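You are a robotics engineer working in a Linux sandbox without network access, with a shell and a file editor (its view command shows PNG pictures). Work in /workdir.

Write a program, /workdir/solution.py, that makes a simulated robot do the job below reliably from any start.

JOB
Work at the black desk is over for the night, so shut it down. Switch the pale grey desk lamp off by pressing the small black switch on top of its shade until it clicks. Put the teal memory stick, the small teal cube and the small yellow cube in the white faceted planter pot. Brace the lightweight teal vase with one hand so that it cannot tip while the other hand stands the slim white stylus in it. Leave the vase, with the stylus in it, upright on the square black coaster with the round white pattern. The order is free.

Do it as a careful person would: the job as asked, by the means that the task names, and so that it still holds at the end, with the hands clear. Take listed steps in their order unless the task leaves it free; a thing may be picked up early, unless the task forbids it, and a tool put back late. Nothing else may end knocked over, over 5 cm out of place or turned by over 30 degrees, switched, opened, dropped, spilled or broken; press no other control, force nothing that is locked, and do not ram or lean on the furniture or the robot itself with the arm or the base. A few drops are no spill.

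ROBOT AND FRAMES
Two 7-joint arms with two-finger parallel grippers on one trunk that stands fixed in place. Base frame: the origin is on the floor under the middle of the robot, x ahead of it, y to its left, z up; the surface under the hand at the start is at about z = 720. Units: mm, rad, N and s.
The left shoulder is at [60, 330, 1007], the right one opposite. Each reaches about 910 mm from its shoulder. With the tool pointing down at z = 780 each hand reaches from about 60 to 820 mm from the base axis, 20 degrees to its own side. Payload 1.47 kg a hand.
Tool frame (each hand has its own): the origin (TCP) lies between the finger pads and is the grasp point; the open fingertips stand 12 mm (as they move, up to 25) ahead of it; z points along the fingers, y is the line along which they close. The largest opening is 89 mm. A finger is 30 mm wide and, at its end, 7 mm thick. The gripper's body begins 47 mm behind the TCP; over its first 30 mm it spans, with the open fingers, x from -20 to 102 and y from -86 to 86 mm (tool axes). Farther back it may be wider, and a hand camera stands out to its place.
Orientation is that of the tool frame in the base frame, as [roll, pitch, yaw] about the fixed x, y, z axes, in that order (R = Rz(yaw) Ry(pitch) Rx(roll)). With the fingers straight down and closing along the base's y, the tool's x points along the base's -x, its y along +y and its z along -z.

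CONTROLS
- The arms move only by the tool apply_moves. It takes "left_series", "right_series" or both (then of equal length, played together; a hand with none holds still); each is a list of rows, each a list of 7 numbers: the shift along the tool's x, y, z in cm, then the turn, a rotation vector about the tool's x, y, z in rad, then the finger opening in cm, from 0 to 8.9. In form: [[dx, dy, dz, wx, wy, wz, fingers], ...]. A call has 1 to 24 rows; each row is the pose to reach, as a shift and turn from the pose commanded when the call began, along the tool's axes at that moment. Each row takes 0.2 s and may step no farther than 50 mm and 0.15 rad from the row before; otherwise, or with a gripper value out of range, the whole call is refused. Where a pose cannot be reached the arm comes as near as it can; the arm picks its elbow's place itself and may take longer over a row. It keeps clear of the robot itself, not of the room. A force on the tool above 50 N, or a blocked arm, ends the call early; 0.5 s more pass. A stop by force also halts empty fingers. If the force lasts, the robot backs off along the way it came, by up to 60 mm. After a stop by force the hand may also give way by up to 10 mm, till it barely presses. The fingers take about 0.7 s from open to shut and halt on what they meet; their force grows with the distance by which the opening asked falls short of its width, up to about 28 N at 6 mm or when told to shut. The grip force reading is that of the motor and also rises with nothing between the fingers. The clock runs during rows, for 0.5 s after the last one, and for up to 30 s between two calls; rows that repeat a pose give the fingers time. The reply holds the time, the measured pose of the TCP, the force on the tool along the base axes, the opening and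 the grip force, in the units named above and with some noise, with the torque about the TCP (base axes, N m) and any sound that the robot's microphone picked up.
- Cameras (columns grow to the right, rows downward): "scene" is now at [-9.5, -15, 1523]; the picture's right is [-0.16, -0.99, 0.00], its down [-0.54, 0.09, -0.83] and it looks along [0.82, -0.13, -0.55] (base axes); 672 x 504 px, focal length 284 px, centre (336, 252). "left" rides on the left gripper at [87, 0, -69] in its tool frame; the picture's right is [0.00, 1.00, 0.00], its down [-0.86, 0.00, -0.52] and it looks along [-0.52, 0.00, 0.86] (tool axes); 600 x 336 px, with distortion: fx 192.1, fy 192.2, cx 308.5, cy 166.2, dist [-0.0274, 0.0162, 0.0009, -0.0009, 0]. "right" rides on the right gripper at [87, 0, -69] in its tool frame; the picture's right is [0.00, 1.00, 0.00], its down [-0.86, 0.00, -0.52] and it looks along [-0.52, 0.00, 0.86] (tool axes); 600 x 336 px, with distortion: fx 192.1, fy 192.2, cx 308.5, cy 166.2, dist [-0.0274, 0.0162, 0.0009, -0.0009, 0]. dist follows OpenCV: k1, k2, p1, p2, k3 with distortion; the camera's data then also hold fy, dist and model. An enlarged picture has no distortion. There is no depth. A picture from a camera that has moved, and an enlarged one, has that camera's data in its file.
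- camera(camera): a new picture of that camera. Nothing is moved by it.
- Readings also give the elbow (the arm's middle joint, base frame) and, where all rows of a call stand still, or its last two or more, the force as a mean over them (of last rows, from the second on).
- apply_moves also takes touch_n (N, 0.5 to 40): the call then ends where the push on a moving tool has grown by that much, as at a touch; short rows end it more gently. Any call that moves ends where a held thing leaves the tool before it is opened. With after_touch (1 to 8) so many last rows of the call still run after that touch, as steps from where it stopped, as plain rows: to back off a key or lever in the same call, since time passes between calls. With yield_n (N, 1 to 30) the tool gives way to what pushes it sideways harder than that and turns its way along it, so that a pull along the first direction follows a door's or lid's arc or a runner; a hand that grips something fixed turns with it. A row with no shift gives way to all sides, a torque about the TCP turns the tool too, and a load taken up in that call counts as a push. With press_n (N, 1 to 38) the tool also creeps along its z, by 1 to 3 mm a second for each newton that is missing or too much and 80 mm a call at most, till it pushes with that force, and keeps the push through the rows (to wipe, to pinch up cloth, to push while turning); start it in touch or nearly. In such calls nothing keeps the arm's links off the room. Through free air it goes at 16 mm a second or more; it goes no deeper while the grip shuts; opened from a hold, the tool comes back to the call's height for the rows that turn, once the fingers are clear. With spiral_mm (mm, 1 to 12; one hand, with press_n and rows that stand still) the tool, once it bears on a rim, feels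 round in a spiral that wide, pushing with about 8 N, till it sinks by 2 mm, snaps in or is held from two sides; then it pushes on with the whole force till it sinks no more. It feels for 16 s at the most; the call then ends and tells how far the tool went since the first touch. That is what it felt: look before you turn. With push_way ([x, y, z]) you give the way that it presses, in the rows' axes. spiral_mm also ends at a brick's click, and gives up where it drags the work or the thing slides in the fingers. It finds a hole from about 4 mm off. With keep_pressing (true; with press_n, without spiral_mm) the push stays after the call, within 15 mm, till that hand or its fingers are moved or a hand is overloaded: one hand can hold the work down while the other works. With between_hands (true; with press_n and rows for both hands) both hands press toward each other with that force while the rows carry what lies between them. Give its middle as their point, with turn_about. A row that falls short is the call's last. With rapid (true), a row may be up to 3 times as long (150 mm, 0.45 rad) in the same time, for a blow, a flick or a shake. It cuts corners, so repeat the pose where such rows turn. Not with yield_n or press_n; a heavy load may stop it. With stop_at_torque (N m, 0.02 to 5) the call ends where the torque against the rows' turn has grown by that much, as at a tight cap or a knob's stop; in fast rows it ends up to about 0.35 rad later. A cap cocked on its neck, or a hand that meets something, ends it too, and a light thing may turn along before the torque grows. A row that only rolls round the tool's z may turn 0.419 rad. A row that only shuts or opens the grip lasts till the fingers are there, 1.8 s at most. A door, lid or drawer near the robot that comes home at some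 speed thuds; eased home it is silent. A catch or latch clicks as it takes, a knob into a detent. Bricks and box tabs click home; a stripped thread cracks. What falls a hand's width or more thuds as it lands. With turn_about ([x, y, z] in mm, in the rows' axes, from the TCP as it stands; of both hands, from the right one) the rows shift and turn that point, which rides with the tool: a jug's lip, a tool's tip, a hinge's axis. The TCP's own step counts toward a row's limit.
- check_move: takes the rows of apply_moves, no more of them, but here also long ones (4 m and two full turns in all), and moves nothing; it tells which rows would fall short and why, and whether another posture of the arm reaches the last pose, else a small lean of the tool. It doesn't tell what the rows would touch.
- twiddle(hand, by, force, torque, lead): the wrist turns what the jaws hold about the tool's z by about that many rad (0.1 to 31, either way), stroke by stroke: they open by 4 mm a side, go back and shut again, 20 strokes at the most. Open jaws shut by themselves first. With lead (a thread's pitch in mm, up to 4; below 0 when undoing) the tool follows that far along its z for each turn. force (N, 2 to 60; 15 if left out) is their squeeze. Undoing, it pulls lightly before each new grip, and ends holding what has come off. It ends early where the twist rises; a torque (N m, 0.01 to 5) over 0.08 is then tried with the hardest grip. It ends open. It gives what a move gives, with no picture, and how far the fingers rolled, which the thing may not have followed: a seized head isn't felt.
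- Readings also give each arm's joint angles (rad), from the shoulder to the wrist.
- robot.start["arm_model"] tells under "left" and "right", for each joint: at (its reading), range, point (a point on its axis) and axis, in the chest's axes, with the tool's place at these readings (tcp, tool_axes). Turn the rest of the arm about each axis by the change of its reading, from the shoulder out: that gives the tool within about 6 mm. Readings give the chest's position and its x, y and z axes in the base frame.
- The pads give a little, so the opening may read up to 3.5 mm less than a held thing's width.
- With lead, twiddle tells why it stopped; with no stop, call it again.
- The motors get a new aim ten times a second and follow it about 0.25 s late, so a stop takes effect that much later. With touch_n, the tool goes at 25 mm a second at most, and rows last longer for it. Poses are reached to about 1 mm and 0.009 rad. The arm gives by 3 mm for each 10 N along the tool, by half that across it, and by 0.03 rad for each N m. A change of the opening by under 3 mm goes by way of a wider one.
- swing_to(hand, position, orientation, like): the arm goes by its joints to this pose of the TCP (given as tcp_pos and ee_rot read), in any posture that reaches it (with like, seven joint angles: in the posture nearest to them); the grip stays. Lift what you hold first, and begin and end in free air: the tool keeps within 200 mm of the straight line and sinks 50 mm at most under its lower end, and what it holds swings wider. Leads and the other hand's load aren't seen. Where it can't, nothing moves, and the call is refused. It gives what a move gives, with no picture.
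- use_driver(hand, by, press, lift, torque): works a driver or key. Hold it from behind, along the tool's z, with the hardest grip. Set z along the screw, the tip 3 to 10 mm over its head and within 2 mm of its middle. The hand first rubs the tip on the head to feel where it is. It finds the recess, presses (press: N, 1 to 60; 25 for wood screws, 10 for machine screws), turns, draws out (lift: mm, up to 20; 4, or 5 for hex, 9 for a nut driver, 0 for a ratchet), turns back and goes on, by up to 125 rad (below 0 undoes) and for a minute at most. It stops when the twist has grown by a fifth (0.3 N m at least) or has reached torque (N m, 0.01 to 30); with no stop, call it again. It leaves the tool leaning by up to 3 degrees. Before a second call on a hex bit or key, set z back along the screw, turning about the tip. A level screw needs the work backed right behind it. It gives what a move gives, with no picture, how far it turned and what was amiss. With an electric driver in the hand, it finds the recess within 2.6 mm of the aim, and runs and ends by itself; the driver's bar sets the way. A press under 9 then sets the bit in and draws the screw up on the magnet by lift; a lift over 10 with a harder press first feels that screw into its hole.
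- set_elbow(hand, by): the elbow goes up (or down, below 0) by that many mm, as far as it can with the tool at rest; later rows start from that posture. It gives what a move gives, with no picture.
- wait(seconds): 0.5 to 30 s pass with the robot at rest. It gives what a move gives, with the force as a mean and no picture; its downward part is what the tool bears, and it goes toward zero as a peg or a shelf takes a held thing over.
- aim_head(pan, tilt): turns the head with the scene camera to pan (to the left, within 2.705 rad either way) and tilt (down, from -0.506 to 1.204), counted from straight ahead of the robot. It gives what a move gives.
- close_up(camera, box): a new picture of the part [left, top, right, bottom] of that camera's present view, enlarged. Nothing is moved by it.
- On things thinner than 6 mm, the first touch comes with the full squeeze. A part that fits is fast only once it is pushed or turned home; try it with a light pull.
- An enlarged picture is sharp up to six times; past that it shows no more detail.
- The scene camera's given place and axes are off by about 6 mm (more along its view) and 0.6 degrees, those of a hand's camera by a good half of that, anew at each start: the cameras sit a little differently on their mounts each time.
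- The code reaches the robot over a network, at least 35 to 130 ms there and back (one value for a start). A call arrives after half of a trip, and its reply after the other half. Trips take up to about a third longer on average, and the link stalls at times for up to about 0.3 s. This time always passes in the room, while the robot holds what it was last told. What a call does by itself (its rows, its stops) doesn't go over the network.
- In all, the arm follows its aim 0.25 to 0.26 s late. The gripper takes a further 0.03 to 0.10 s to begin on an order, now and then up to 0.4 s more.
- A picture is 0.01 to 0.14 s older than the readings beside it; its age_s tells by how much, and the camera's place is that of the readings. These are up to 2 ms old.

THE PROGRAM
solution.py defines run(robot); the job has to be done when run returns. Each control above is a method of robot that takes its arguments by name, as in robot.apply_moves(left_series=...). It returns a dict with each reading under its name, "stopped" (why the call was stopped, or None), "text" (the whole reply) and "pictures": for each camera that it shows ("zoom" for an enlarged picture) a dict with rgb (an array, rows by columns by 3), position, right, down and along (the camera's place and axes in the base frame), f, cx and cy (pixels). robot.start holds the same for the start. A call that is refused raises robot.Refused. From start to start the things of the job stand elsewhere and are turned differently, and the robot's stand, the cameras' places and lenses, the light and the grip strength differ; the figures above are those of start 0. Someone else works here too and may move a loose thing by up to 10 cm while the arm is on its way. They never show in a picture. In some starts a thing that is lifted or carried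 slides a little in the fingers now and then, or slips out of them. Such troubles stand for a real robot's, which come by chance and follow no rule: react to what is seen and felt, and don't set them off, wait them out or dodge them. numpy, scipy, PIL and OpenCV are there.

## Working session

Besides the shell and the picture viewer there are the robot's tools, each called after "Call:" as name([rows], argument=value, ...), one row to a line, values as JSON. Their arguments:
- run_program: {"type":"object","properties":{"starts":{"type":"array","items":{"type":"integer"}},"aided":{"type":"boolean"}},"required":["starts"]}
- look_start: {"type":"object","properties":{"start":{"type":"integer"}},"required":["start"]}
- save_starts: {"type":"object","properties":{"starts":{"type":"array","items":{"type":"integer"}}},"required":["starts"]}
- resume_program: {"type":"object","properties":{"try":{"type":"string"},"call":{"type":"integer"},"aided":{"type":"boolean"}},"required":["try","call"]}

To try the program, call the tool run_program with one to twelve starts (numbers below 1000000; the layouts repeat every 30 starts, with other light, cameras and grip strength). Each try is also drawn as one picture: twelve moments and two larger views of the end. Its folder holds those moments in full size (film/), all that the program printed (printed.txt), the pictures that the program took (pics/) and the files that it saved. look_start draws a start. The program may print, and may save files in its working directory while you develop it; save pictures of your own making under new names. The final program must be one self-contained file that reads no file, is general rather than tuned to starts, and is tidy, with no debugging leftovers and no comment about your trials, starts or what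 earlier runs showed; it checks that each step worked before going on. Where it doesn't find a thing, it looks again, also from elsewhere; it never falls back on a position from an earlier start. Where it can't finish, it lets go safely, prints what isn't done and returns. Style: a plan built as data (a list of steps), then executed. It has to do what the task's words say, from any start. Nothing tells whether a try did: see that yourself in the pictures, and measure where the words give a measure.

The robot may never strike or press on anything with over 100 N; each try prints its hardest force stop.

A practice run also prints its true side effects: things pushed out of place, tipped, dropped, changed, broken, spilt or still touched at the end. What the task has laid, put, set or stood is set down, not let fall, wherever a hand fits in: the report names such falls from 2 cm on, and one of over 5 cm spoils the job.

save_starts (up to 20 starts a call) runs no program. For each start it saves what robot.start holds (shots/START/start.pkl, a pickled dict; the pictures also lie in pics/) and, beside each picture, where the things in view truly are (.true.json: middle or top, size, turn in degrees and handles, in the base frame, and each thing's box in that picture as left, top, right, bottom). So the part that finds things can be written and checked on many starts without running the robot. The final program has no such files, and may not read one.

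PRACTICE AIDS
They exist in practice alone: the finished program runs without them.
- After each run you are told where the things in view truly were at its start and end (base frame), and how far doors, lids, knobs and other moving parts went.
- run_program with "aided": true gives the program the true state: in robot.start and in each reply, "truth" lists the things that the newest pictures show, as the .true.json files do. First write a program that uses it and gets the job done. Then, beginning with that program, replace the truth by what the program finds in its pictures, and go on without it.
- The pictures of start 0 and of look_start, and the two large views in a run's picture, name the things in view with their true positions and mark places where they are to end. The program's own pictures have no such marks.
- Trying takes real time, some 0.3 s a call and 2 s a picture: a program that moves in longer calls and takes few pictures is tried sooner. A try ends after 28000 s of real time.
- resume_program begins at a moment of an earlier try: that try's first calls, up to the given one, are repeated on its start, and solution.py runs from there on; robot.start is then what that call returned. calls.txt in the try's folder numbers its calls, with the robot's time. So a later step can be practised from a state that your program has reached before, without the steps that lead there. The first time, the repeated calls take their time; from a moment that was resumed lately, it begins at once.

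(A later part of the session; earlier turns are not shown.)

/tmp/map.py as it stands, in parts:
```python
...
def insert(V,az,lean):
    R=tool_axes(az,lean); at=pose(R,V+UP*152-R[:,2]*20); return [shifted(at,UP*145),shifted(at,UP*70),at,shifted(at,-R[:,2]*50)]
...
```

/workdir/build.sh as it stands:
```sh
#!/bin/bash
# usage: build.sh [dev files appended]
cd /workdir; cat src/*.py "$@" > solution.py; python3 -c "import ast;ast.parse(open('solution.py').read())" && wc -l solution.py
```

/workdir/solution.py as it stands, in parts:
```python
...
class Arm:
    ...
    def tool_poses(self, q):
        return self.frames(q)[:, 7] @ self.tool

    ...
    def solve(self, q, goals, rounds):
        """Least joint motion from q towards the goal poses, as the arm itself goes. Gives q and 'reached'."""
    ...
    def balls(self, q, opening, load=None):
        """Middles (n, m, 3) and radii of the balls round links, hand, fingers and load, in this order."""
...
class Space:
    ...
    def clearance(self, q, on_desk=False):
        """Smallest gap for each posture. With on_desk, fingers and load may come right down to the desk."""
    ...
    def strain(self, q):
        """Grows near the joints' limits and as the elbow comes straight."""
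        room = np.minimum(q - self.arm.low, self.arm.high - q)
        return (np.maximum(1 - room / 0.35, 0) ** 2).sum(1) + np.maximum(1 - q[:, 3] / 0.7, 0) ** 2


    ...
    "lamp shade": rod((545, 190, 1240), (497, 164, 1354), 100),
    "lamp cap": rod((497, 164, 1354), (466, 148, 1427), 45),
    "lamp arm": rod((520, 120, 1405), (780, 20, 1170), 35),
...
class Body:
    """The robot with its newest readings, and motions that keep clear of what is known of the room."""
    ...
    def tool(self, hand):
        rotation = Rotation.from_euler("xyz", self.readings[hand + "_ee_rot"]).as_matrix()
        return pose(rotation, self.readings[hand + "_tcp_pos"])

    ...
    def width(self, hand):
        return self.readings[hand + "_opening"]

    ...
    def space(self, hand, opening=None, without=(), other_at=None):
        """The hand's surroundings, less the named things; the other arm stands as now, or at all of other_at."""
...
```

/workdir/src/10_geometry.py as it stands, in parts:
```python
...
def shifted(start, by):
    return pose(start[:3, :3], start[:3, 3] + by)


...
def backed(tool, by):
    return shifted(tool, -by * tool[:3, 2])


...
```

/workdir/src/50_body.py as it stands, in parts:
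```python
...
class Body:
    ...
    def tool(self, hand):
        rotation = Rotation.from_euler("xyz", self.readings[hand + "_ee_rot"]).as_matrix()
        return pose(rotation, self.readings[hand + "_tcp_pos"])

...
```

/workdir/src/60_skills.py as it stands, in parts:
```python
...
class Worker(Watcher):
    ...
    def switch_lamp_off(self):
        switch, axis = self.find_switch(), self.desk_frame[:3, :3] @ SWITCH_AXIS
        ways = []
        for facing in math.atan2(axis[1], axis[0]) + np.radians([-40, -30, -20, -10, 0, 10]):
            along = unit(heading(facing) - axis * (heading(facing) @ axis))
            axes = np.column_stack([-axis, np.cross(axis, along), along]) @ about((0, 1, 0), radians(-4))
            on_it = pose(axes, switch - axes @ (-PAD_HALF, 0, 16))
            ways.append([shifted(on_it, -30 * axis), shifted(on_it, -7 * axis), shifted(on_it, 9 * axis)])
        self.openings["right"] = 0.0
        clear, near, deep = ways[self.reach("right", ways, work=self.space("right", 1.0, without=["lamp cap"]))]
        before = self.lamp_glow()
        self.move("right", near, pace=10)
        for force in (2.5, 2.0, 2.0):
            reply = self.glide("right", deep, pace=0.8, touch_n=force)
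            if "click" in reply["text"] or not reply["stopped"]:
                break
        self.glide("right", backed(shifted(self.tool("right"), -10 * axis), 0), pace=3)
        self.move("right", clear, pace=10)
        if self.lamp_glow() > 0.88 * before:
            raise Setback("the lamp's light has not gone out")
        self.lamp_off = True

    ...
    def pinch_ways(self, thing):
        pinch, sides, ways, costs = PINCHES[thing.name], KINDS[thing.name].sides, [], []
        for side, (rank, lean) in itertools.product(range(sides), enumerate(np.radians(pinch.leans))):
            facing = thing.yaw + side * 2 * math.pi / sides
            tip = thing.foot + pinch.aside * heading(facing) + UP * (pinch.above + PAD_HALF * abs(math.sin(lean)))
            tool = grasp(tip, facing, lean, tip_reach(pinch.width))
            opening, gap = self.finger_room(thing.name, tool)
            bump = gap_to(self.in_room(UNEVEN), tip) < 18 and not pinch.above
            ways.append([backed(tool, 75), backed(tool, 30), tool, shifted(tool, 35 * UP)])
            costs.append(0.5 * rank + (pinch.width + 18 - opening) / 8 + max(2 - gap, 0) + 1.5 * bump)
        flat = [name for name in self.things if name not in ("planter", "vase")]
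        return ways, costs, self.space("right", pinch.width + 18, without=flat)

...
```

```bash
cd /workdir && cat > dev/fake.py <<'E'
"A kinematic stand-in for the robot, to try plans offline."
import pickle,json,numpy as np,time
from scipy.spatial.transform import Rotation
WID={'test cube':21,'memory stick':17,'stylus':8,'printed vase':62}
class Fake:
    class Refused(Exception): pass
    def __init__(s,start,S,verbose=True):
        s.start=pickle.load(open(f'/workdir/shots/{start%30}/start.pkl','rb')); s.S=S; s.v=verbose
        s.arms={h:S['Arm'](h,s.start) for h in ('left','right')}; s.t=0; s.n=0; s.hold={'left':None,'right':None}; s.hook=None; s.swings=0
        s.T=json.load(open(f'/workdir/shots/{start%30}/pics/000_scene.true.json'))['things']
        for c in ('right','left'):
            s.T+=[t for t in json.load(open(f'/workdir/shots/{start%30}/pics/000_{c}.true.json'))['things'] if t['name'] not in [u['name'] for u in s.T]]
        s.start['truth']=json.loads(json.dumps(s.T)); s.r=dict(s.start)
    def _set(s,h,q):
        T=s.arms[h].tool_poses(q[None])[0]
        s.r[h+'_joint angles']=list(q); s.r[h+'_tcp_pos']=list(T[:3,3]); s.r[h+'_ee_rot']=list(Rotation.from_matrix(T[:3,:3]).as_euler('xyz'))
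        if s.hold[h]:
            for t,c in s.hold[h]: t['centre']=list(T[:3,:3]@c+T[:3,3])
        if s.hook: s.hook(h,q)
    def _rep(s,**k): s.n+=1; return dict(s.r,stopped=None,text='click' if 0 else '',pictures=k.get('p',{}),time=round(s.t,1),truth=json.loads(json.dumps(s.T)))
    def swing_to(s,hand,position,orientation,like):
        d=np.abs(np.array(like)-s.r[hand+'_joint angles']).max(); s.t+=.6+d*1.2; s.swings+=1
        s._set(hand,np.array(like)); return s._rep()
    def apply_moves(s,**k):
        for h in s.arms:
            rows=k.get(h+'_series')
            if not rows: continue
            q=np.array(s.r[h+'_joint angles']);T0=s.arms[h].tool_poses(q[None])[0]; s.t+=.5+.2*len(rows); prev=np.zeros(6)
            for row in rows:
                assert np.linalg.norm(np.array(row[:3])-prev[:3])<=5 and (Rotation.from_rotvec(prev[3:]).inv()*Rotation.from_rotvec(row[3:6])).magnitude()<=.15,'row too long'; prev=np.array(row[:6])
                T=T0@s.S['pose'](Rotation.from_rotvec(row[3:6]).as_matrix(),np.array(row[:3])*10)
                q,ok=s.arms[h].solve(q[None],T,8);q=q[0]
                if not ok[0]: print('  FALLS SHORT',h,np.round(T[:3,3]),q.round(2))
                if not s.hold[h]: s.r[h+'_opening']=row[6]*10
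                elif row[6]>0: s.hold[h]=None; s.r[h+'_opening']=row[6]*10
                s._set(h,q)
            if rows[-1][6]==0 and not s.hold[h] and len(rows)==1:
                c=[(np.linalg.norm((T[:3,3]-t['centre'])[:2])-(60 if t['name']=='stylus' else 0),i) for i,t in enumerate(s.T) if t['name'] in WID and abs(T[2,3]-t['centre'][2])<60]
                c=[(abs(d),i) for d,i in c if abs(d)<20]
                if c:
                    t=s.T[min(c)[1]]; ts=[t]+[u for u in s.T if t['name']=='printed vase' and u['name']=='stylus' and u['centre'][2]>770 and h=='right']
                    s.hold[h]=[(u,T[:3,:3].T@(u['centre']-T[:3,3])) for u in ts]; s.r[h+'_opening']=WID[t['name']]
        return s._rep()
    def camera(s,camera): return s._rep(p={camera:s.start['pictures'][camera]})
    def __getattr__(s,n):
        return lambda **k: s._rep()
def load():
    S={}; exec(compile(open('/workdir/solution.py').read(),'solution.py','exec'),S); return S
E
cat > dev/offline.py <<'E'
import sys,io,os,time,contextlib,traceback; sys.path.insert(0,'/workdir/dev'); os.chdir('/tmp')
from fake import *
S=load(); Body=S['Body']
rank0=Body.journey
def one(s,verbose):
    f=Fake(s,S); W=[]; init=S['Watcher'].__init__
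    def i2(self,r): init(self,r); W.append(self)
    S['Watcher'].__init__=i2; low={}; stage=['']
    def hook(h,q):
        w=W[0]; old=w.readings; w.readings={**old,**f.r}
        sp=w.space(h,max(f.r[h+'_opening'],1),without=list(w.things)+['lamp cap','vase']); sp.load=None; soft=sp.soft; sp.soft=[]
        g=sp.clearance(q[None],True)[0]; m,r=w.arms[h].balls(q[None],f.r[h+'_opening']); lead=(S['gap_to'](soft,m)-r).min(); w.readings=old
        if g<8: print('   TIGHT',h,round(g),np.round(f.r[h+'_tcp_pos']))
        low['gap']=min(low.get('gap',99),g); low['lead']=min(low.get('lead',99),lead); low['strain']=max(low.get('strain',0),sp.strain(q[None])[0])
    f.hook=hook; out=io.StringIO(); t=time.time(); res='ok'
    try:
        with contextlib.redirect_stdout(sys.stdout if verbose else out): S['run'](f)
    except Exception as e:
        res=repr(e)+' '+' '.join(x.name for x in traceback.extract_tb(e.__traceback__)[1:] if x.name!='_w')
        if verbose: traceback.print_exc()
    S['Watcher'].__init__=init; o=out.getvalue()
    print(s,res,'sim %.0f cpu %.0f calls %d swings %d'%(f.t,time.time()-t,f.n,f.swings),{k:round(float(v),1) for k,v in low.items()},'short',o.count('FALLS'),[l[14:] for l in o.split('\n') if l.startswith('== carry')][:-1],[l for l in o.split('\n') if l and l[0] not in ' =' and not l.startswith(('desk','cubes'))],flush=True)
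    open(f'/tmp/off{s}.txt','w').write(o)
a=sys.argv[1:]; v='-v' in a
for s in [int(x) for x in a if x!='-v']: one(s,v)
E
export OMP_NUM_THREADS=1; python3 dev/offline.py -v 0 2>&1 | cut -c1-190 | tail -130
```

```text
  [2] t=6.6 (0+0s) apply r4 [635.0, -232.9, 1454.1] F=[-0.2, 0.6, -0.4] w=89.0 q=[0.6, -0.1, -0.3, 1.5, -0.8, 0.7, 0.7]  
  [3] camera right pic 1
  [4] t=8.3 (1+0s) apply r6 [676.8, -284.3, 1445.0] F=[-0.2, 0.6, -0.4] w=89.0 q=[0.6, 0.0, -0.6, 1.3, 0.8, 0.7, -0.8]  
  [5] camera right pic 2
  [6] t=10.0 (0+0s) apply r6 [721.7, -263.5, 1458.7] F=[-0.2, 0.6, -0.4] w=0.0 q=[0.5, 0.1, -0.6, 1.4, 2.2, 0.6, -2.0]  
  [7] camera right pic 3
  [8] t=11.1 (0+0s) apply r3 [730.0, -258.7, 1437.8] F=[-0.2, 0.6, -0.4] w=0.0 q=[0.5, 0.1, -0.6, 1.4, 2.2, 0.6, -2.0]  
  [9] t=15.6 (0+0s) apply r20 [735.7, -255.3, 1423.2] F=[-0.2, 0.6, -0.4] w=0.0 q=[0.5, 0.2, -0.6, 1.4, 2.3, 0.7, -2.1]  
  [10] t=16.9 (0+0s) apply r4 [732.1, -257.4, 1432.3] F=[-0.2, 0.6, -0.4] w=0.0 q=[0.5, 0.1, -0.6, 1.4, 2.2, 0.7, -2.0]  
  [11] t=18.0 (0+0s) apply r3 [721.7, -263.5, 1458.7] F=[-0.2, 0.6, -0.4] w=0.0 q=[0.5, 0.1, -0.6, 1.4, 2.2, 0.6, -2.0]  
  [12] camera right pic 4
== park right
  [13] t=22.3 (1+0s) apply r19 [330.0, -330.0, 1230.0] F=[-0.2, 0.6, -0.4] w=55.0 q=[0.5, -0.2, -0.6, 1.5, 0.3, 2.3, -2.4]  
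  [14] close_up scene pic 4
== stow teal cube
== pick teal cube
  [15] t=25.0 (1+0s) apply r11 [302.0, -164.0, 830.2] F=[-0.2, 0.6, -0.4] w=55.0 q=[0.6, -0.4, -0.0, 2.8, -0.0, 0.7, -2.1]  
  [16] camera right pic 5
  [17] t=26.3 (0+0s) apply r4 [302.0, -164.0, 771.2] F=[-0.2, 0.6, -0.4] w=40.0 q=[0.6, -0.1, -0.0, 2.9, -0.0, 0.4, -2.1]  
  [18] t=28.2 (0+0s) apply r7 [302.0, -164.0, 755.2] F=[-0.2, 0.6, -0.4] w=40.0 q=[0.6, -0.1, -0.0, 2.9, -0.0, 0.3, -2.1]  
  [19] t=28.9 (0+0s) apply r1 [302.0, -164.0, 755.2] F=[-0.2, 0.6, -0.4] w=21 q=[0.6, -0.1, -0.0, 2.9, -0.0, 0.3, -2.1]  
  [20] t=30.0 (0+0s) apply r3 [302.0, -164.0, 790.2] F=[-0.2, 0.6, -0.4] w=21 q=[0.6, -0.2, -0.0, 2.9, -0.0, 0.5, -2.1]  
  [21] t=34.1 (1+0s) apply r18 [621.1, -110.0, 846.3] F=[-0.2, 0.6, -0.4] w=21 q=[0.5, 0.6, -0.2, 1.6, 0.1, 1.0, -0.1]  
  [22] camera right pic 6
     in hand [-0.  -0.  24.2] thought [-0.   0.  24.2] 0
  [23] t=35.2 (0+0s) apply r3 [654.0, -98.0, 832.3] F=[-0.2, 0.6, -0.4] w=21 q=[0.5, 0.7, -0.2, 1.4, 0.1, 1.0, -0.1]  
  [24] t=40.5 (0+0s) apply r24 [654.0, -98.0, 785.0] F=[-0.2, 0.6, -0.4] w=21 q=[0.5, 0.8, -0.2, 1.4, 0.2, 0.9, -0.1]  
  [25] t=43.0 (0+0s) apply r10 [654.0, -98.0, 765.3] F=[-0.2, 0.6, -0.4] w=21 q=[0.5, 0.8, -0.2, 1.4, 0.2, 0.9, -0.1]  
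  [26] t=43.7 (0+0s) apply r1 [654.0, -98.0, 765.3] F=[-0.2, 0.6, -0.4] w=28.0 q=[0.5, 0.8, -0.2, 1.4, 0.2, 0.9, -0.1]  
  [27] t=46.6 (0+0s) apply r12 [621.1, -110.0, 846.3] F=[-0.2, 0.6, -0.4] w=28.0 q=[0.5, 0.6, -0.2, 1.6, 0.1, 1.0, -0.1]  
  [28] camera right pic 7
     {'name': 'test cube', 'centre': [653.9999999999998, -97.99999999999989, 741.0365222052509], 'size': [22.0, 22.0, 22.0], 'yaw': -117.0, 'tilt': 0, 'foot_top_z': [720.0, 742.0], 'box': [3
== stow yellow cube
== pick yellow cube
  [29] t=50.3 (1+0s) apply r16 [537.2, -119.8, 831.2] F=[-0.2, 0.6, -0.4] w=55.0 q=[0.8, 0.3, -0.5, 2.1, 0.5, 0.7, 1.6]  
  [30] camera right pic 8
  [31] t=51.6 (0+0s) apply r4 [538.3, -107.5, 773.5] F=[-0.2, 0.6, -0.4] w=40.0 q=[0.8, 0.5, -0.4, 2.1, 0.7, 0.6, 1.6]  
  [32] t=53.5 (0+0s) apply r7 [538.5, -104.2, 757.8] F=[-0.2, 0.6, -0.4] w=40.0 q=[0.8, 0.5, -0.4, 2.1, 0.7, 0.6, 1.5]  
  [33] t=54.2 (0+0s) apply r1 [538.5, -104.2, 757.8] F=[-0.2, 0.6, -0.4] w=21 q=[0.8, 0.5, -0.4, 2.1, 0.7, 0.6, 1.5]  
  [34] t=55.3 (0+0s) apply r3 [538.5, -104.2, 792.8] F=[-0.2, 0.6, -0.4] w=21 q=[0.8, 0.4, -0.4, 2.1, 0.6, 0.7, 1.6]  
  [35] t=56.6 (1+0s) apply r4 [657.9, -75.7, 845.0] F=[-0.2, 0.6, -0.4] w=21 q=[0.7, 0.7, -0.4, 1.5, 0.6, 1.0, 1.8]  
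  [36] camera right pic 9
     in hand [ 0.4  0.  27.3] thought [ 0.4  0.  27.3] 0
  [37] t=57.7 (0+0s) apply r3 [651.9, -110.1, 831.0] F=[-0.2, 0.6, -0.4] w=21 q=[0.7, 0.7, -0.4, 1.6, 0.6, 0.9, 1.7]  
  [38] t=63.0 (0+0s) apply r24 [653.6, -100.4, 784.4] F=[-0.2, 0.6, -0.4] w=21 q=[0.6, 0.8, -0.4, 1.6, 0.6, 0.8, 1.7]  
  [39] t=64.5 (0+0s) apply r5 [653.9, -98.3, 774.7] F=[-0.2, 0.6, -0.4] w=21 q=[0.6, 0.8, -0.4, 1.6, 0.6, 0.8, 1.7]  
  [40] t=65.2 (0+0s) apply r1 [653.9, -98.3, 774.7] F=[-0.2, 0.6, -0.4] w=28.0 q=[0.6, 0.8, -0.4, 1.6, 0.6, 0.8, 1.7]  
  [41] t=67.9 (0+0s) apply r11 [657.9, -75.7, 845.0] F=[-0.2, 0.6, -0.4] w=28.0 q=[0.7, 0.7, -0.4, 1.5, 0.6, 1.0, 1.8]  
  [42] camera right pic 10
     {'name': 'test cube', 'centre': [654.8524421952867, -93.16556007559238, 747.904881626626], 'size': [22.0, 22.0, 22.0], 'yaw': -95.0, 'tilt': 0, 'foot_top_z': [720.0, 742.0], 'box': [334
== stow memory stick
== pick memory stick
  [43] t=69.8 (1+0s) apply r7 [425.0, -111.0, 820.3] F=[-0.2, 0.6, -0.4] w=55.0 q=[1.1, 0.1, -0.6, 2.4, 0.1, 0.7, 2.2]  
  [44] camera right pic 11
  [45] t=71.1 (0+0s) apply r4 [425.0, -111.0, 761.3] F=[-0.2, 0.6, -0.4] w=36.0 q=[1.1, 0.3, -0.5, 2.4, 0.3, 0.5, 2.1]  
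  [46] t=73.2 (0+0s) apply r8 [425.0, -111.0, 743.3] F=[-0.2, 0.6, -0.4] w=36.0 q=[1.0, 0.3, -0.5, 2.4, 0.4, 0.5, 2.1]  
  [47] t=73.9 (0+0s) apply r1 [425.0, -111.0, 743.3] F=[-0.2, 0.6, -0.4] w=17 q=[1.0, 0.3, -0.5, 2.4, 0.4, 0.5, 2.1]  
  [48] t=75.2 (0+0s) apply r4 [425.0, -111.0, 780.3] F=[-0.2, 0.6, -0.4] w=17 q=[1.1, 0.2, -0.5, 2.4, 0.2, 0.5, 2.1]  
  [49] t=77.1 (1+0s) apply r7 [657.9, -76.1, 844.9] F=[-0.2, 0.6, -0.4] w=17 q=[0.6, 0.7, -0.4, 1.5, 0.5, 1.0, 1.8]  
  [50] camera right pic 12
     in hand [-0.  -0.  19.3] thought [-0.  -0.  19.3] 0
  [51] t=78.2 (0+0s) apply r3 [651.8, -110.5, 830.9] F=[-0.2, 0.6, -0.4] w=17 q=[0.6, 0.7, -0.4, 1.6, 0.6, 0.9, 1.7]  
  [52] t=83.5 (0+0s) apply r24 [653.5, -100.8, 784.3] F=[-0.2, 0.6, -0.4] w=17 q=[0.6, 0.8, -0.4, 1.6, 0.6, 0.8, 1.7]  
  [53] t=85.0 (0+0s) apply r5 [653.9, -98.8, 774.6] F=[-0.2, 0.6, -0.4] w=17 q=[0.6, 0.8, -0.4, 1.6, 0.6, 0.8, 1.7]  
  [54] t=85.7 (0+0s) apply r1 [653.9, -98.8, 774.6] F=[-0.2, 0.6, -0.4] w=24.0 q=[0.6, 0.8, -0.4, 1.6, 0.6, 0.8, 1.7]  
  [55] t=88.4 (0+0s) apply r11 [657.9, -76.1, 844.9] F=[-0.2, 0.6, -0.4] w=24.0 q=[0.6, 0.7, -0.4, 1.5, 0.5, 1.0, 1.8]  
  [56] camera right pic 13
     {'name': 'memory stick', 'centre': [654.5629787742716, -94.80718871264213, 755.7472808063874], 'size': [53.0, 18.0, 8.0], 'yaw': -102.0, 'tilt': 0, 'foot_top_z': [720.0, 728.0], 'box': 
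== stand_stylus
== carry_vase [ 510. -110.  720.]
  [57] t=90.9 (6+0s) apply r10 [523.4, -267.2, 879.2] F=[-0.2, 0.6, -0.4] w=89.0 q=[1.2, 0.2, -0.8, 2.3, -0.9, 0.9, 2.1]  
  [58] camera right pic 14
  [59] t=92.6 (0+0s) apply r6 [549.9, -313.2, 826.1] F=[-0.2, 0.6, -0.4] w=89.0 q=[1.1, 0.4, -0.8, 2.3, -1.0, 0.6, 2.2]  
  [60] t=93.3 (0+0s) apply r1 [549.9, -313.2, 826.1] F=[-0.2, 0.6, -0.4] w=62 q=[1.1, 0.4, -0.8, 2.3, -1.0, 0.6, 2.2]  
  [61] t=94.4 (0+0s) apply r3 [549.9, -313.2, 844.1] F=[-0.2, 0.6, -0.4] w=62 q=[1.1, 0.3, -0.8, 2.3, -1.0, 0.7, 2.1]  
  [62] t=97.1 (0+0s) apply r11 [507.9, -110.0, 844.1] F=[-0.2, 0.6, -0.4] w=62 q=[1.3, 0.2, -0.8, 2.4, -1.9, 0.2, 2.4]  
  [63] t=100.2 (0+0s) apply r13 [507.9, -110.0, 820.1] F=[-0.2, 0.6, -0.4] w=62 q=[1.2, 0.3, -0.8, 2.4, -2.1, 0.2, 2.6]  
  [64] t=100.9 (0+0s) apply r1 [507.9, -110.0, 820.1] F=[-0.2, 0.6, -0.4] w=89.0 q=[1.2, 0.3, -0.8, 2.4, -2.1, 0.2, 2.6]  
  [65] t=102.6 (0+0s) apply r6 [454.8, -110.0, 873.2] F=[-0.2, 0.6, -0.4] w=89.0 q=[1.4, -0.1, -0.8, 2.6, -1.7, 0.5, 2.1]  
  [66] camera right pic 15
== pick stylus
  [67] t=107.9 (1+0s) apply r24 [413.9, -245.5, 838.1] F=[-0.2, 0.6, -0.4] w=55.0 q=[0.2, -0.0, -0.2, 2.5, -2.5, -0.3, -0.6]  
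  [68] t=110.6 (0+0s) apply r11 [394.2, -310.8, 821.2] F=[-0.2, 0.6, -0.4] w=55.0 q=[0.0, 0.3, -0.2, 2.2, -2.7, -0.7, -1.9]  
  [69] camera right pic 16
  [70] t=111.9 (0+0s) apply r4 [396.1, -298.7, 763.5] F=[-0.2, 0.6, -0.4] w=27.0 q=[-0.0, 0.4, -0.1, 2.2, -2.6, -0.6, -2.0]  
  [71] t=114.0 (0+0s) apply r8 [396.6, -295.4, 745.9] F=[-0.2, 0.6, -0.4] w=27.0 q=[-0.0, 0.4, -0.1, 2.2, -2.6, -0.5, -2.0]  
  [72] t=114.7 (0+0s) apply r1 [396.6, -295.4, 745.9] F=[-0.2, 0.6, -0.4] w=8 q=[-0.0, 0.4, -0.1, 2.2, -2.6, -0.5, -2.0]  
  [73] t=116.0 (0+0s) apply r4 [396.6, -295.4, 782.9] F=[-0.2, 0.6, -0.4] w=8 q=[0.0, 0.3, -0.2, 2.2, -2.7, -0.6, -1.9]  
  [74] t=121.3 (1+0s) apply r24 [437.7, -169.5, 980.6] F=[-0.2, 0.6, -0.4] w=8 q=[0.2, -0.1, 0.1, 2.1, 0.3, 1.3, -1.8]  
  [75] t=123.6 (0+0s) apply r9 [513.7, -131.0, 1017.3] F=[-0.2, 0.6, -0.4] w=8 q=[-0.0, 0.3, -0.1, 2.0, 1.3, 1.6, -2.3]  
  [76] t=128.9 (1+0s) apply l24 [379.3, 45.7, 990.9] F=[-0.5, 0.5, 0.9] w=89.0 q=[1.1, 0.1, 0.2, 2.3, -1.2, 1.6, 1.2]  
  [77] t=131.4 (0+0s) apply l10 [432.0, -110.0, 818.7] F=[-0.5, 0.5, 0.9] w=89.0 q=[1.1, 0.7, 0.1, 2.0, -1.9, 1.5, 2.8]  
  [78] camera left pic 17
  [79] t=133.1 (0+0s) apply l6 [507.0, -110.0, 816.1] F=[-0.5, 0.5, 0.9] w=89.0 q=[1.0, 0.8, 0.1, 1.9, -2.0, 1.4, 2.7]  
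  [80] t=133.8 (0+0s) apply l1 [507.0, -110.0, 816.1] F=[-0.5, 0.5, 0.9] w=62 q=[1.0, 0.8, 0.1, 1.9, -2.0, 1.4, 2.7]  
== lower_stylus [-142.   -0.   52.] [-1. -0.  0.]
  [81] camera left pic 18
     {'name': 'stylus', 'centre': [509.9131759111647, -109.50759612349354, 951.0000000000005], 'size': [166.0, 9.0, 9.0], 'yaw': 81.0, 'tilt': 0, 'foot_top_z': [720.0, 729.0], 'box': [361, 3
  [82] t=134.7 (0+0s) apply r2 [513.9, -132.2, 1003.3] F=[-0.2, 0.6, -0.4] w=8 q=[-0.0, 0.3, -0.1, 2.0, 1.3, 1.6, -2.3]  
  [83] t=137.6 (0+0s) apply r12 [513.9, -132.2, 969.3] F=[-0.2, 0.6, -0.4] w=8 q=[-0.0, 0.3, -0.1, 2.0, 1.3, 1.6, -2.4]  
  [84] t=141.7 (0+0s) apply r18 [513.9, -132.2, 883.3] F=[-0.2, 0.6, -0.4] w=8 q=[-0.0, 0.5, -0.1, 2.0, 1.3, 1.6, -2.6]  
  [85] t=144.4 (0+0s) apply r11 [513.9, -132.2, 867.3] F=[-0.2, 0.6, -0.4] w=8 q=[-0.0, 0.6, -0.1, 2.0, 1.3, 1.6, -2.6]  
  [86] t=145.1 (0+0s) apply r1 [513.9, -132.2, 867.3] F=[-0.2, 0.6, -0.4] w=28.0 q=[-0.0, 0.6, -0.1, 2.0, 1.3, 1.6, -2.6]  
  [87] t=146.4 (0+0s) apply r4 [520.7, -170.7, 875.6] F=[-0.2, 0.6, -0.4] w=28.0 q=[-0.1, 0.6, -0.1, 1.9, 1.2, 1.6, -2.6]  
  [88] t=147.1 (0+0s) apply l1 [507.0, -110.0, 816.1] F=[-0.5, 0.5, 0.9] w=89.0 q=[1.0, 0.8, 0.1, 1.9, -2.0, 1.4, 2.7]  
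  [89] t=148.6 (0+0s) apply l5 [432.0, -110.0, 818.7] F=[-0.5, 0.5, 0.9] w=89.0 q=[1.1, 0.7, 0.1, 2.0, -1.9, 1.5, 2.8]  
  [90] camera left pic 19
     {'name': 'stylus', 'centre': [510.1181337262254, -110.66996965384344, 800.9972119115189], 'size': [166.0, 9.0, 9.0], 'yaw': 81.0, 'tilt': 0, 'foot_top_z': [720.0, 729.0], 'box': [361, 3
== park left
  [91] t=152.5 (1+0s) apply l17 [330.0, 330.0, 1050.0] F=[-0.5, 0.5, 0.9] w=55.0 q=[0.7, -0.5, -0.2, 2.3, -0.6, 1.8, 2.3]  
== carry_vase [ 640. -210.  724.]
  [92] t=153.4 (2+0s) apply r2 [522.6, -181.2, 853.2] F=[-0.2, 0.6, -0.4] w=89.0 q=[-0.0, 0.5, -0.1, 2.0, 1.1, 1.5, -2.6]  
  [93] camera right pic 20
  [94] t=155.1 (0+0s) apply r6 [510.5, -112.7, 825.1] F=[-0.2, 0.6, -0.4] w=89.0 q=[0.1, 0.6, -0.1, 2.0, 1.3, 1.4, -2.6]  
  [95] t=155.8 (0+0s) apply r1 [510.5, -112.7, 825.1] F=[-0.2, 0.6, -0.4] w=62 q=[0.1, 0.6, -0.1, 2.0, 1.3, 1.4, -2.6]  
  [96] t=156.9 (0+0s) apply r3 [510.5, -112.7, 843.1] F=[-0.2, 0.6, -0.4] w=62 q=[0.1, 0.5, -0.1, 2.0, 1.2, 1.4, -2.6]  
      MOVED stylus [510.1181337262254, -110.66996965384344, 800.9972119115189] -> [510.1181337262258, -110.66996965384372, 818.9972119115189]
  [97] t=158.2 (0+0s) apply r4 [533.9, -170.7, 844.5] F=[-0.2, 0.6, -0.4] w=62 q=[0.0, 0.4, -0.1, 2.2, 1.5, 1.2, -2.6]  
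      MOVED stylus [510.1181337262258, -110.66996965384372, 818.9972119115189] -> [534.2464203806675, -168.66271598154108, 820.3305452448518]
  [98] camera right pic 21
  [99] t=159.9 (0+0s) apply r6 [637.9, -211.8, 847.1] F=[-0.2, 0.6, -0.4] w=62 q=[0.1, 0.4, -0.1, 2.2, 2.2, 0.8, -2.7]  
      MOVED stylus [534.2464203806675, -168.66271598154108, 820.3305452448518] -> [639.4788561231202, -210.4372916348782, 822.9972119115191]
  [100] t=163.0 (0+0s) apply r13 [637.9, -211.8, 823.1] F=[-0.2, 0.6, -0.4] w=62 q=[0.1, 0.5, -0.1, 2.2, 2.3, 0.9, -2.7]  
      MOVED stylus [639.4788561231202, -210.4372916348782, 822.9972119115191] -> [639.4788561231202, -210.43729163487825, 798.9972119115188]
  [101] t=163.7 (0+0s) apply r1 [637.9, -211.8, 823.1] F=[-0.2, 0.6, -0.4] w=89.0 q=[0.1, 0.5, -0.1, 2.2, 2.3, 0.9, -2.7]  
  [102] t=165.2 (0+0s) apply r5 [584.6, -256.5, 851.2] F=[-0.2, 0.6, -0.4] w=89.0 q=[0.0, 0.3, -0.1, 2.4, 2.1, 0.9, -2.7]  
== park right
  [103] t=169.3 (1+0s) apply r18 [330.0, -330.0, 1230.0] F=[-0.2, 0.6, -0.4] w=55.0 q=[-0.1, -0.1, -0.2, 1.4, 0.3, 2.4, -2.5]  
  [104] close_up scene pic 21
0 ok sim 169 cpu 25 calls 104 swings 0 {'gap': 13.6, 'lead': -10.9, 'strain': 0.4} short 0 [] []
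```

```bash
cd /workdir && python3 - <<'E'
p='src/60_skills.py'; s=open(p).read()
s=s.replace("for side, (rank, lean) in itertools.product(range(sides), enumerate(np.radians(pinch.leans))):","for side, lean in itertools.product(range(sides), np.radians(pinch.leans)):")
s=s.replace("costs.append(0.5 * rank + (pinch.width + 18 - opening) / 8 + max(2 - gap, 0) + 1.5 * bump)","costs.append(5 * abs(lean - radians(pinch.leans[0])) + (pinch.width + 18 - opening) / 8\n                         + max(2 - gap, 0) + 1.5 * bump)")
s=s.replace("backed(shifted(self.tool(\"right\"), -10 * axis), 0)","shifted(self.tool(\"right\"), -10 * axis)")
open(p,'w').write(s)
E
./build.sh dev/p_log.py dev/p_truth.py; export OMP_NUM_THREADS=1; (nohup python3 dev/offline.py $(seq 1 29) > /tmp/offA.txt 2>&1 &) ; sleep 2
```

```text
1110 solution.py
```

Call:
run_program(starts=[0], aided=true)

```text
start 0: the program crashed; ended at 193 s after 100 calls; force stops 0; side effects: vase tipped; picture: runs/008_start0/film.png
truly, at the start (base frame, mm): memory stick middle [425.0, -111.0, 724.0], turned -102.0 degrees; printed planter middle [654.0, -98.0, 752.0], turned 104.0 degrees; test cube middle [302.0, -164.0, 731.0], turned -117.0 degrees; test cube middle [539.0, -99.0, 731.0], turned -95.0 degrees; printed vase middle [551.0, -315.0, 780.0], turned -164.0 degrees; stylus middle [407.0, -230.0, 724.0], turned 81.0 degrees; coaster middle [640.0, -210.0, 722.0], turned -90.0 degrees; nozzle box middle [398.0, -575.0, 1074.0], turned -86.0 degrees; masking tape roll middle [525.0, -615.0, 1080.0], turned -90.0 degrees
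truly, at the end (base frame, mm): memory stick middle [654.0, -98.0, 772.0], turned 20.0 degrees; printed planter middle [654.0, -98.0, 752.0], turned 104.0 degrees; test cube middle [655.0, -99.0, 735.0], turned 109.0 degrees; test cube middle [654.0, -98.0, 757.0], turned -70.0 degrees; printed vase middle [577.0, -252.0, 757.0], turned 71.0 degrees; stylus middle [614.0, -227.0, 732.0], turned -140.0 degrees; coaster middle [679.0, -212.0, 722.0], turned -101.0 degrees; powered speaker volume dial middle [726.0, -186.0, 746.0], turned to 0.0 degrees (shut 0.0, open 210.0); powered speaker middle [808.0, -257.0, 846.0], turned -102.0 degrees; game console power button middle [878.0, -96.0, 810.0], slid to -0.0 (shut 0.0, open 2.0); duster middle [710.0, -468.0, 813.0], turned -90.0 degrees; magnet clip middle [574.0, 83.0, 818.0], turned -102.0 degrees; game console middle [960.0, -102.0, 859.0], turned -94.0 degrees; mouse middle [462.0, 211.0, 745.0], turned -104.0 degrees; snack wrapper middle [410.0, 470.0, 723.0]; laptop stand middle [673.0, 152.0, 869.0], turned -102.0 degrees
truly, parts that move: desk lamp head turns from -25 (shut) to 30 (open) degrees: 28 at the start, 28 to 28 on the way, 28 at the end; filament printer print head slides from 0 (shut) to 200 (open) mm: 0.2 at the start, 0.2 to 0.2 on the way, 0.2 at the end; desk lamp switch slides from 0 (shut) to 2 (open) mm: -0 at the start, -0 to -0 on the way, -0 at the end; desk lamp arm turns from -40 (shut) to 10 (open) degrees: -25 at the start, -25.2 to -25 on the way, -25.2 at the end; desk down button slides from 0 (shut) to 2 (open) mm: -0 at the start, -0 to -0 on the way, -0 at the end; desk up button slides from 0 (shut) to 2 (open) mm: -0 at the start, -0 to -0 on the way, -0 at the end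; powered speaker volume dial turns from 0 (shut) to 210 (open) degrees: 0 at the start, 0 to 0 on the way, 0 at the end; laptop lid turns from 0 (shut) to 130 (open) degrees: 113 at the start, 113 to 113 on the way, 113 at the end
.0, 2.4, 1.9, 1.6, -2.6]  
      MOVED stylus [485.0, -110.0, 807.0] -> [499.0, -111.0, 807.0]
  [96] t=187.8 (0+8s) apply r3 [490.5, -113.9, 843.7] F=[-0.2, 2.3, 6.6] w=39.7 q=[1.1, 0.6, -1.1, 2.4, 1.8, 1.6, -2.6]  
      MOVED stylus [499.0, -111.0, 807.0] -> [490.0, -117.0, 807.0]
  [97] t=189.2 (0+8s) apply r4 [520.7, -172.0, 844.4] F=[-0.9, 1.7, 3.5] w=39.1 q=[1.0, 0.6, -1.1, 2.4, 1.9, 1.5, -2.6]  
      MOVED stylus [490.0, -117.0, 807.0] -> [520.0, -182.0, 807.0]
  [98] camera right pic 22
  [99] t=191.3 (0+12s) apply r7 [642.0, -211.1, 851.7] F=[-1.1, 2.3, 12.9] w=35.4 q=[1.0, 0.7, -1.0, 2.3, 2.4, 1.2, -2.3]  
      MOVED stylus [521.0, -182.0, 807.0] -> [633.0, -213.0, 809.0]
      MOVED coaster [640.0, -210.0, 722.0] -> [679.0, -212.0, 722.0]
  [100] t=192.5 (0+6s) apply r15 [640.7, -214.4, 841.1] F=[-0.3, 0.2, -0.7] w=0.2 q=[1.0, 0.7, -1.0, 2.3, 2.4, 1.2, -2.4] stopped in row 3 (right hand): the held thing left the tool; the commanded pose is now the measured one 
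      MOVED stylus [633.0, -213.0, 809.0] -> [613.0, -226.0, 733.0]
Traceback (most recent call last):
  File "solution.py", line 1008, in run
    worker.put_vase_on_coaster()
    ~~~~~~~~~~~~~~~~~~~~~~~~~~^^
  File "solution.py", line 994, in put_vase_on_coaster
    self.carry_vase(at_height(self.things["coaster"].foot, DESK_Z + COASTER_HEIGHT), onto="coaster")
    ~~~~~~~~~~~~~~~^^^^^^^^^^^^^^^^^^^^^^^^^^^^^^^^^^^^^^^^^^^^^^^^^^^^^^^^^^^^^^^^^^^^^^^^^^^^^^^^^
  File "solution.py", line 1051, in _w
    print('==',_n,*[np.round(x) if isinstance(x,np.ndarray) else x for x in a]); return _f(self,*a,**k)
                                                                                        ~~^^^^^^^^^^^^^
  File "solution.py", line 864, in carry_vase
    self.set_down("right", shifted(down, miss))
    ~~~~~~~~~~~~~^^^^^^^^^^^^^^^^^^^^^^^^^^^^^^
  File "solution.py", line 869, in set_down
    self.feel_to(hand, shifted(tool, -6 * UP), pace=2.0)
    ~~~~~~~~~~~~^^^^^^^^^^^^^^^^^^^^^^^^^^^^^^^^^^^^^^^^
  File "solution.py", line 664, in feel_to
    self.check_hold(hand)
    ~~~~~~~~~~~~~~~^^^^^^
  File "solution.py", line 675, in check_hold
    raise Setback(f"the {self.held[hand].name} slipped out of the {hand} hand")
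<run_path>.Setback: the vase slipped out of the right hand
```

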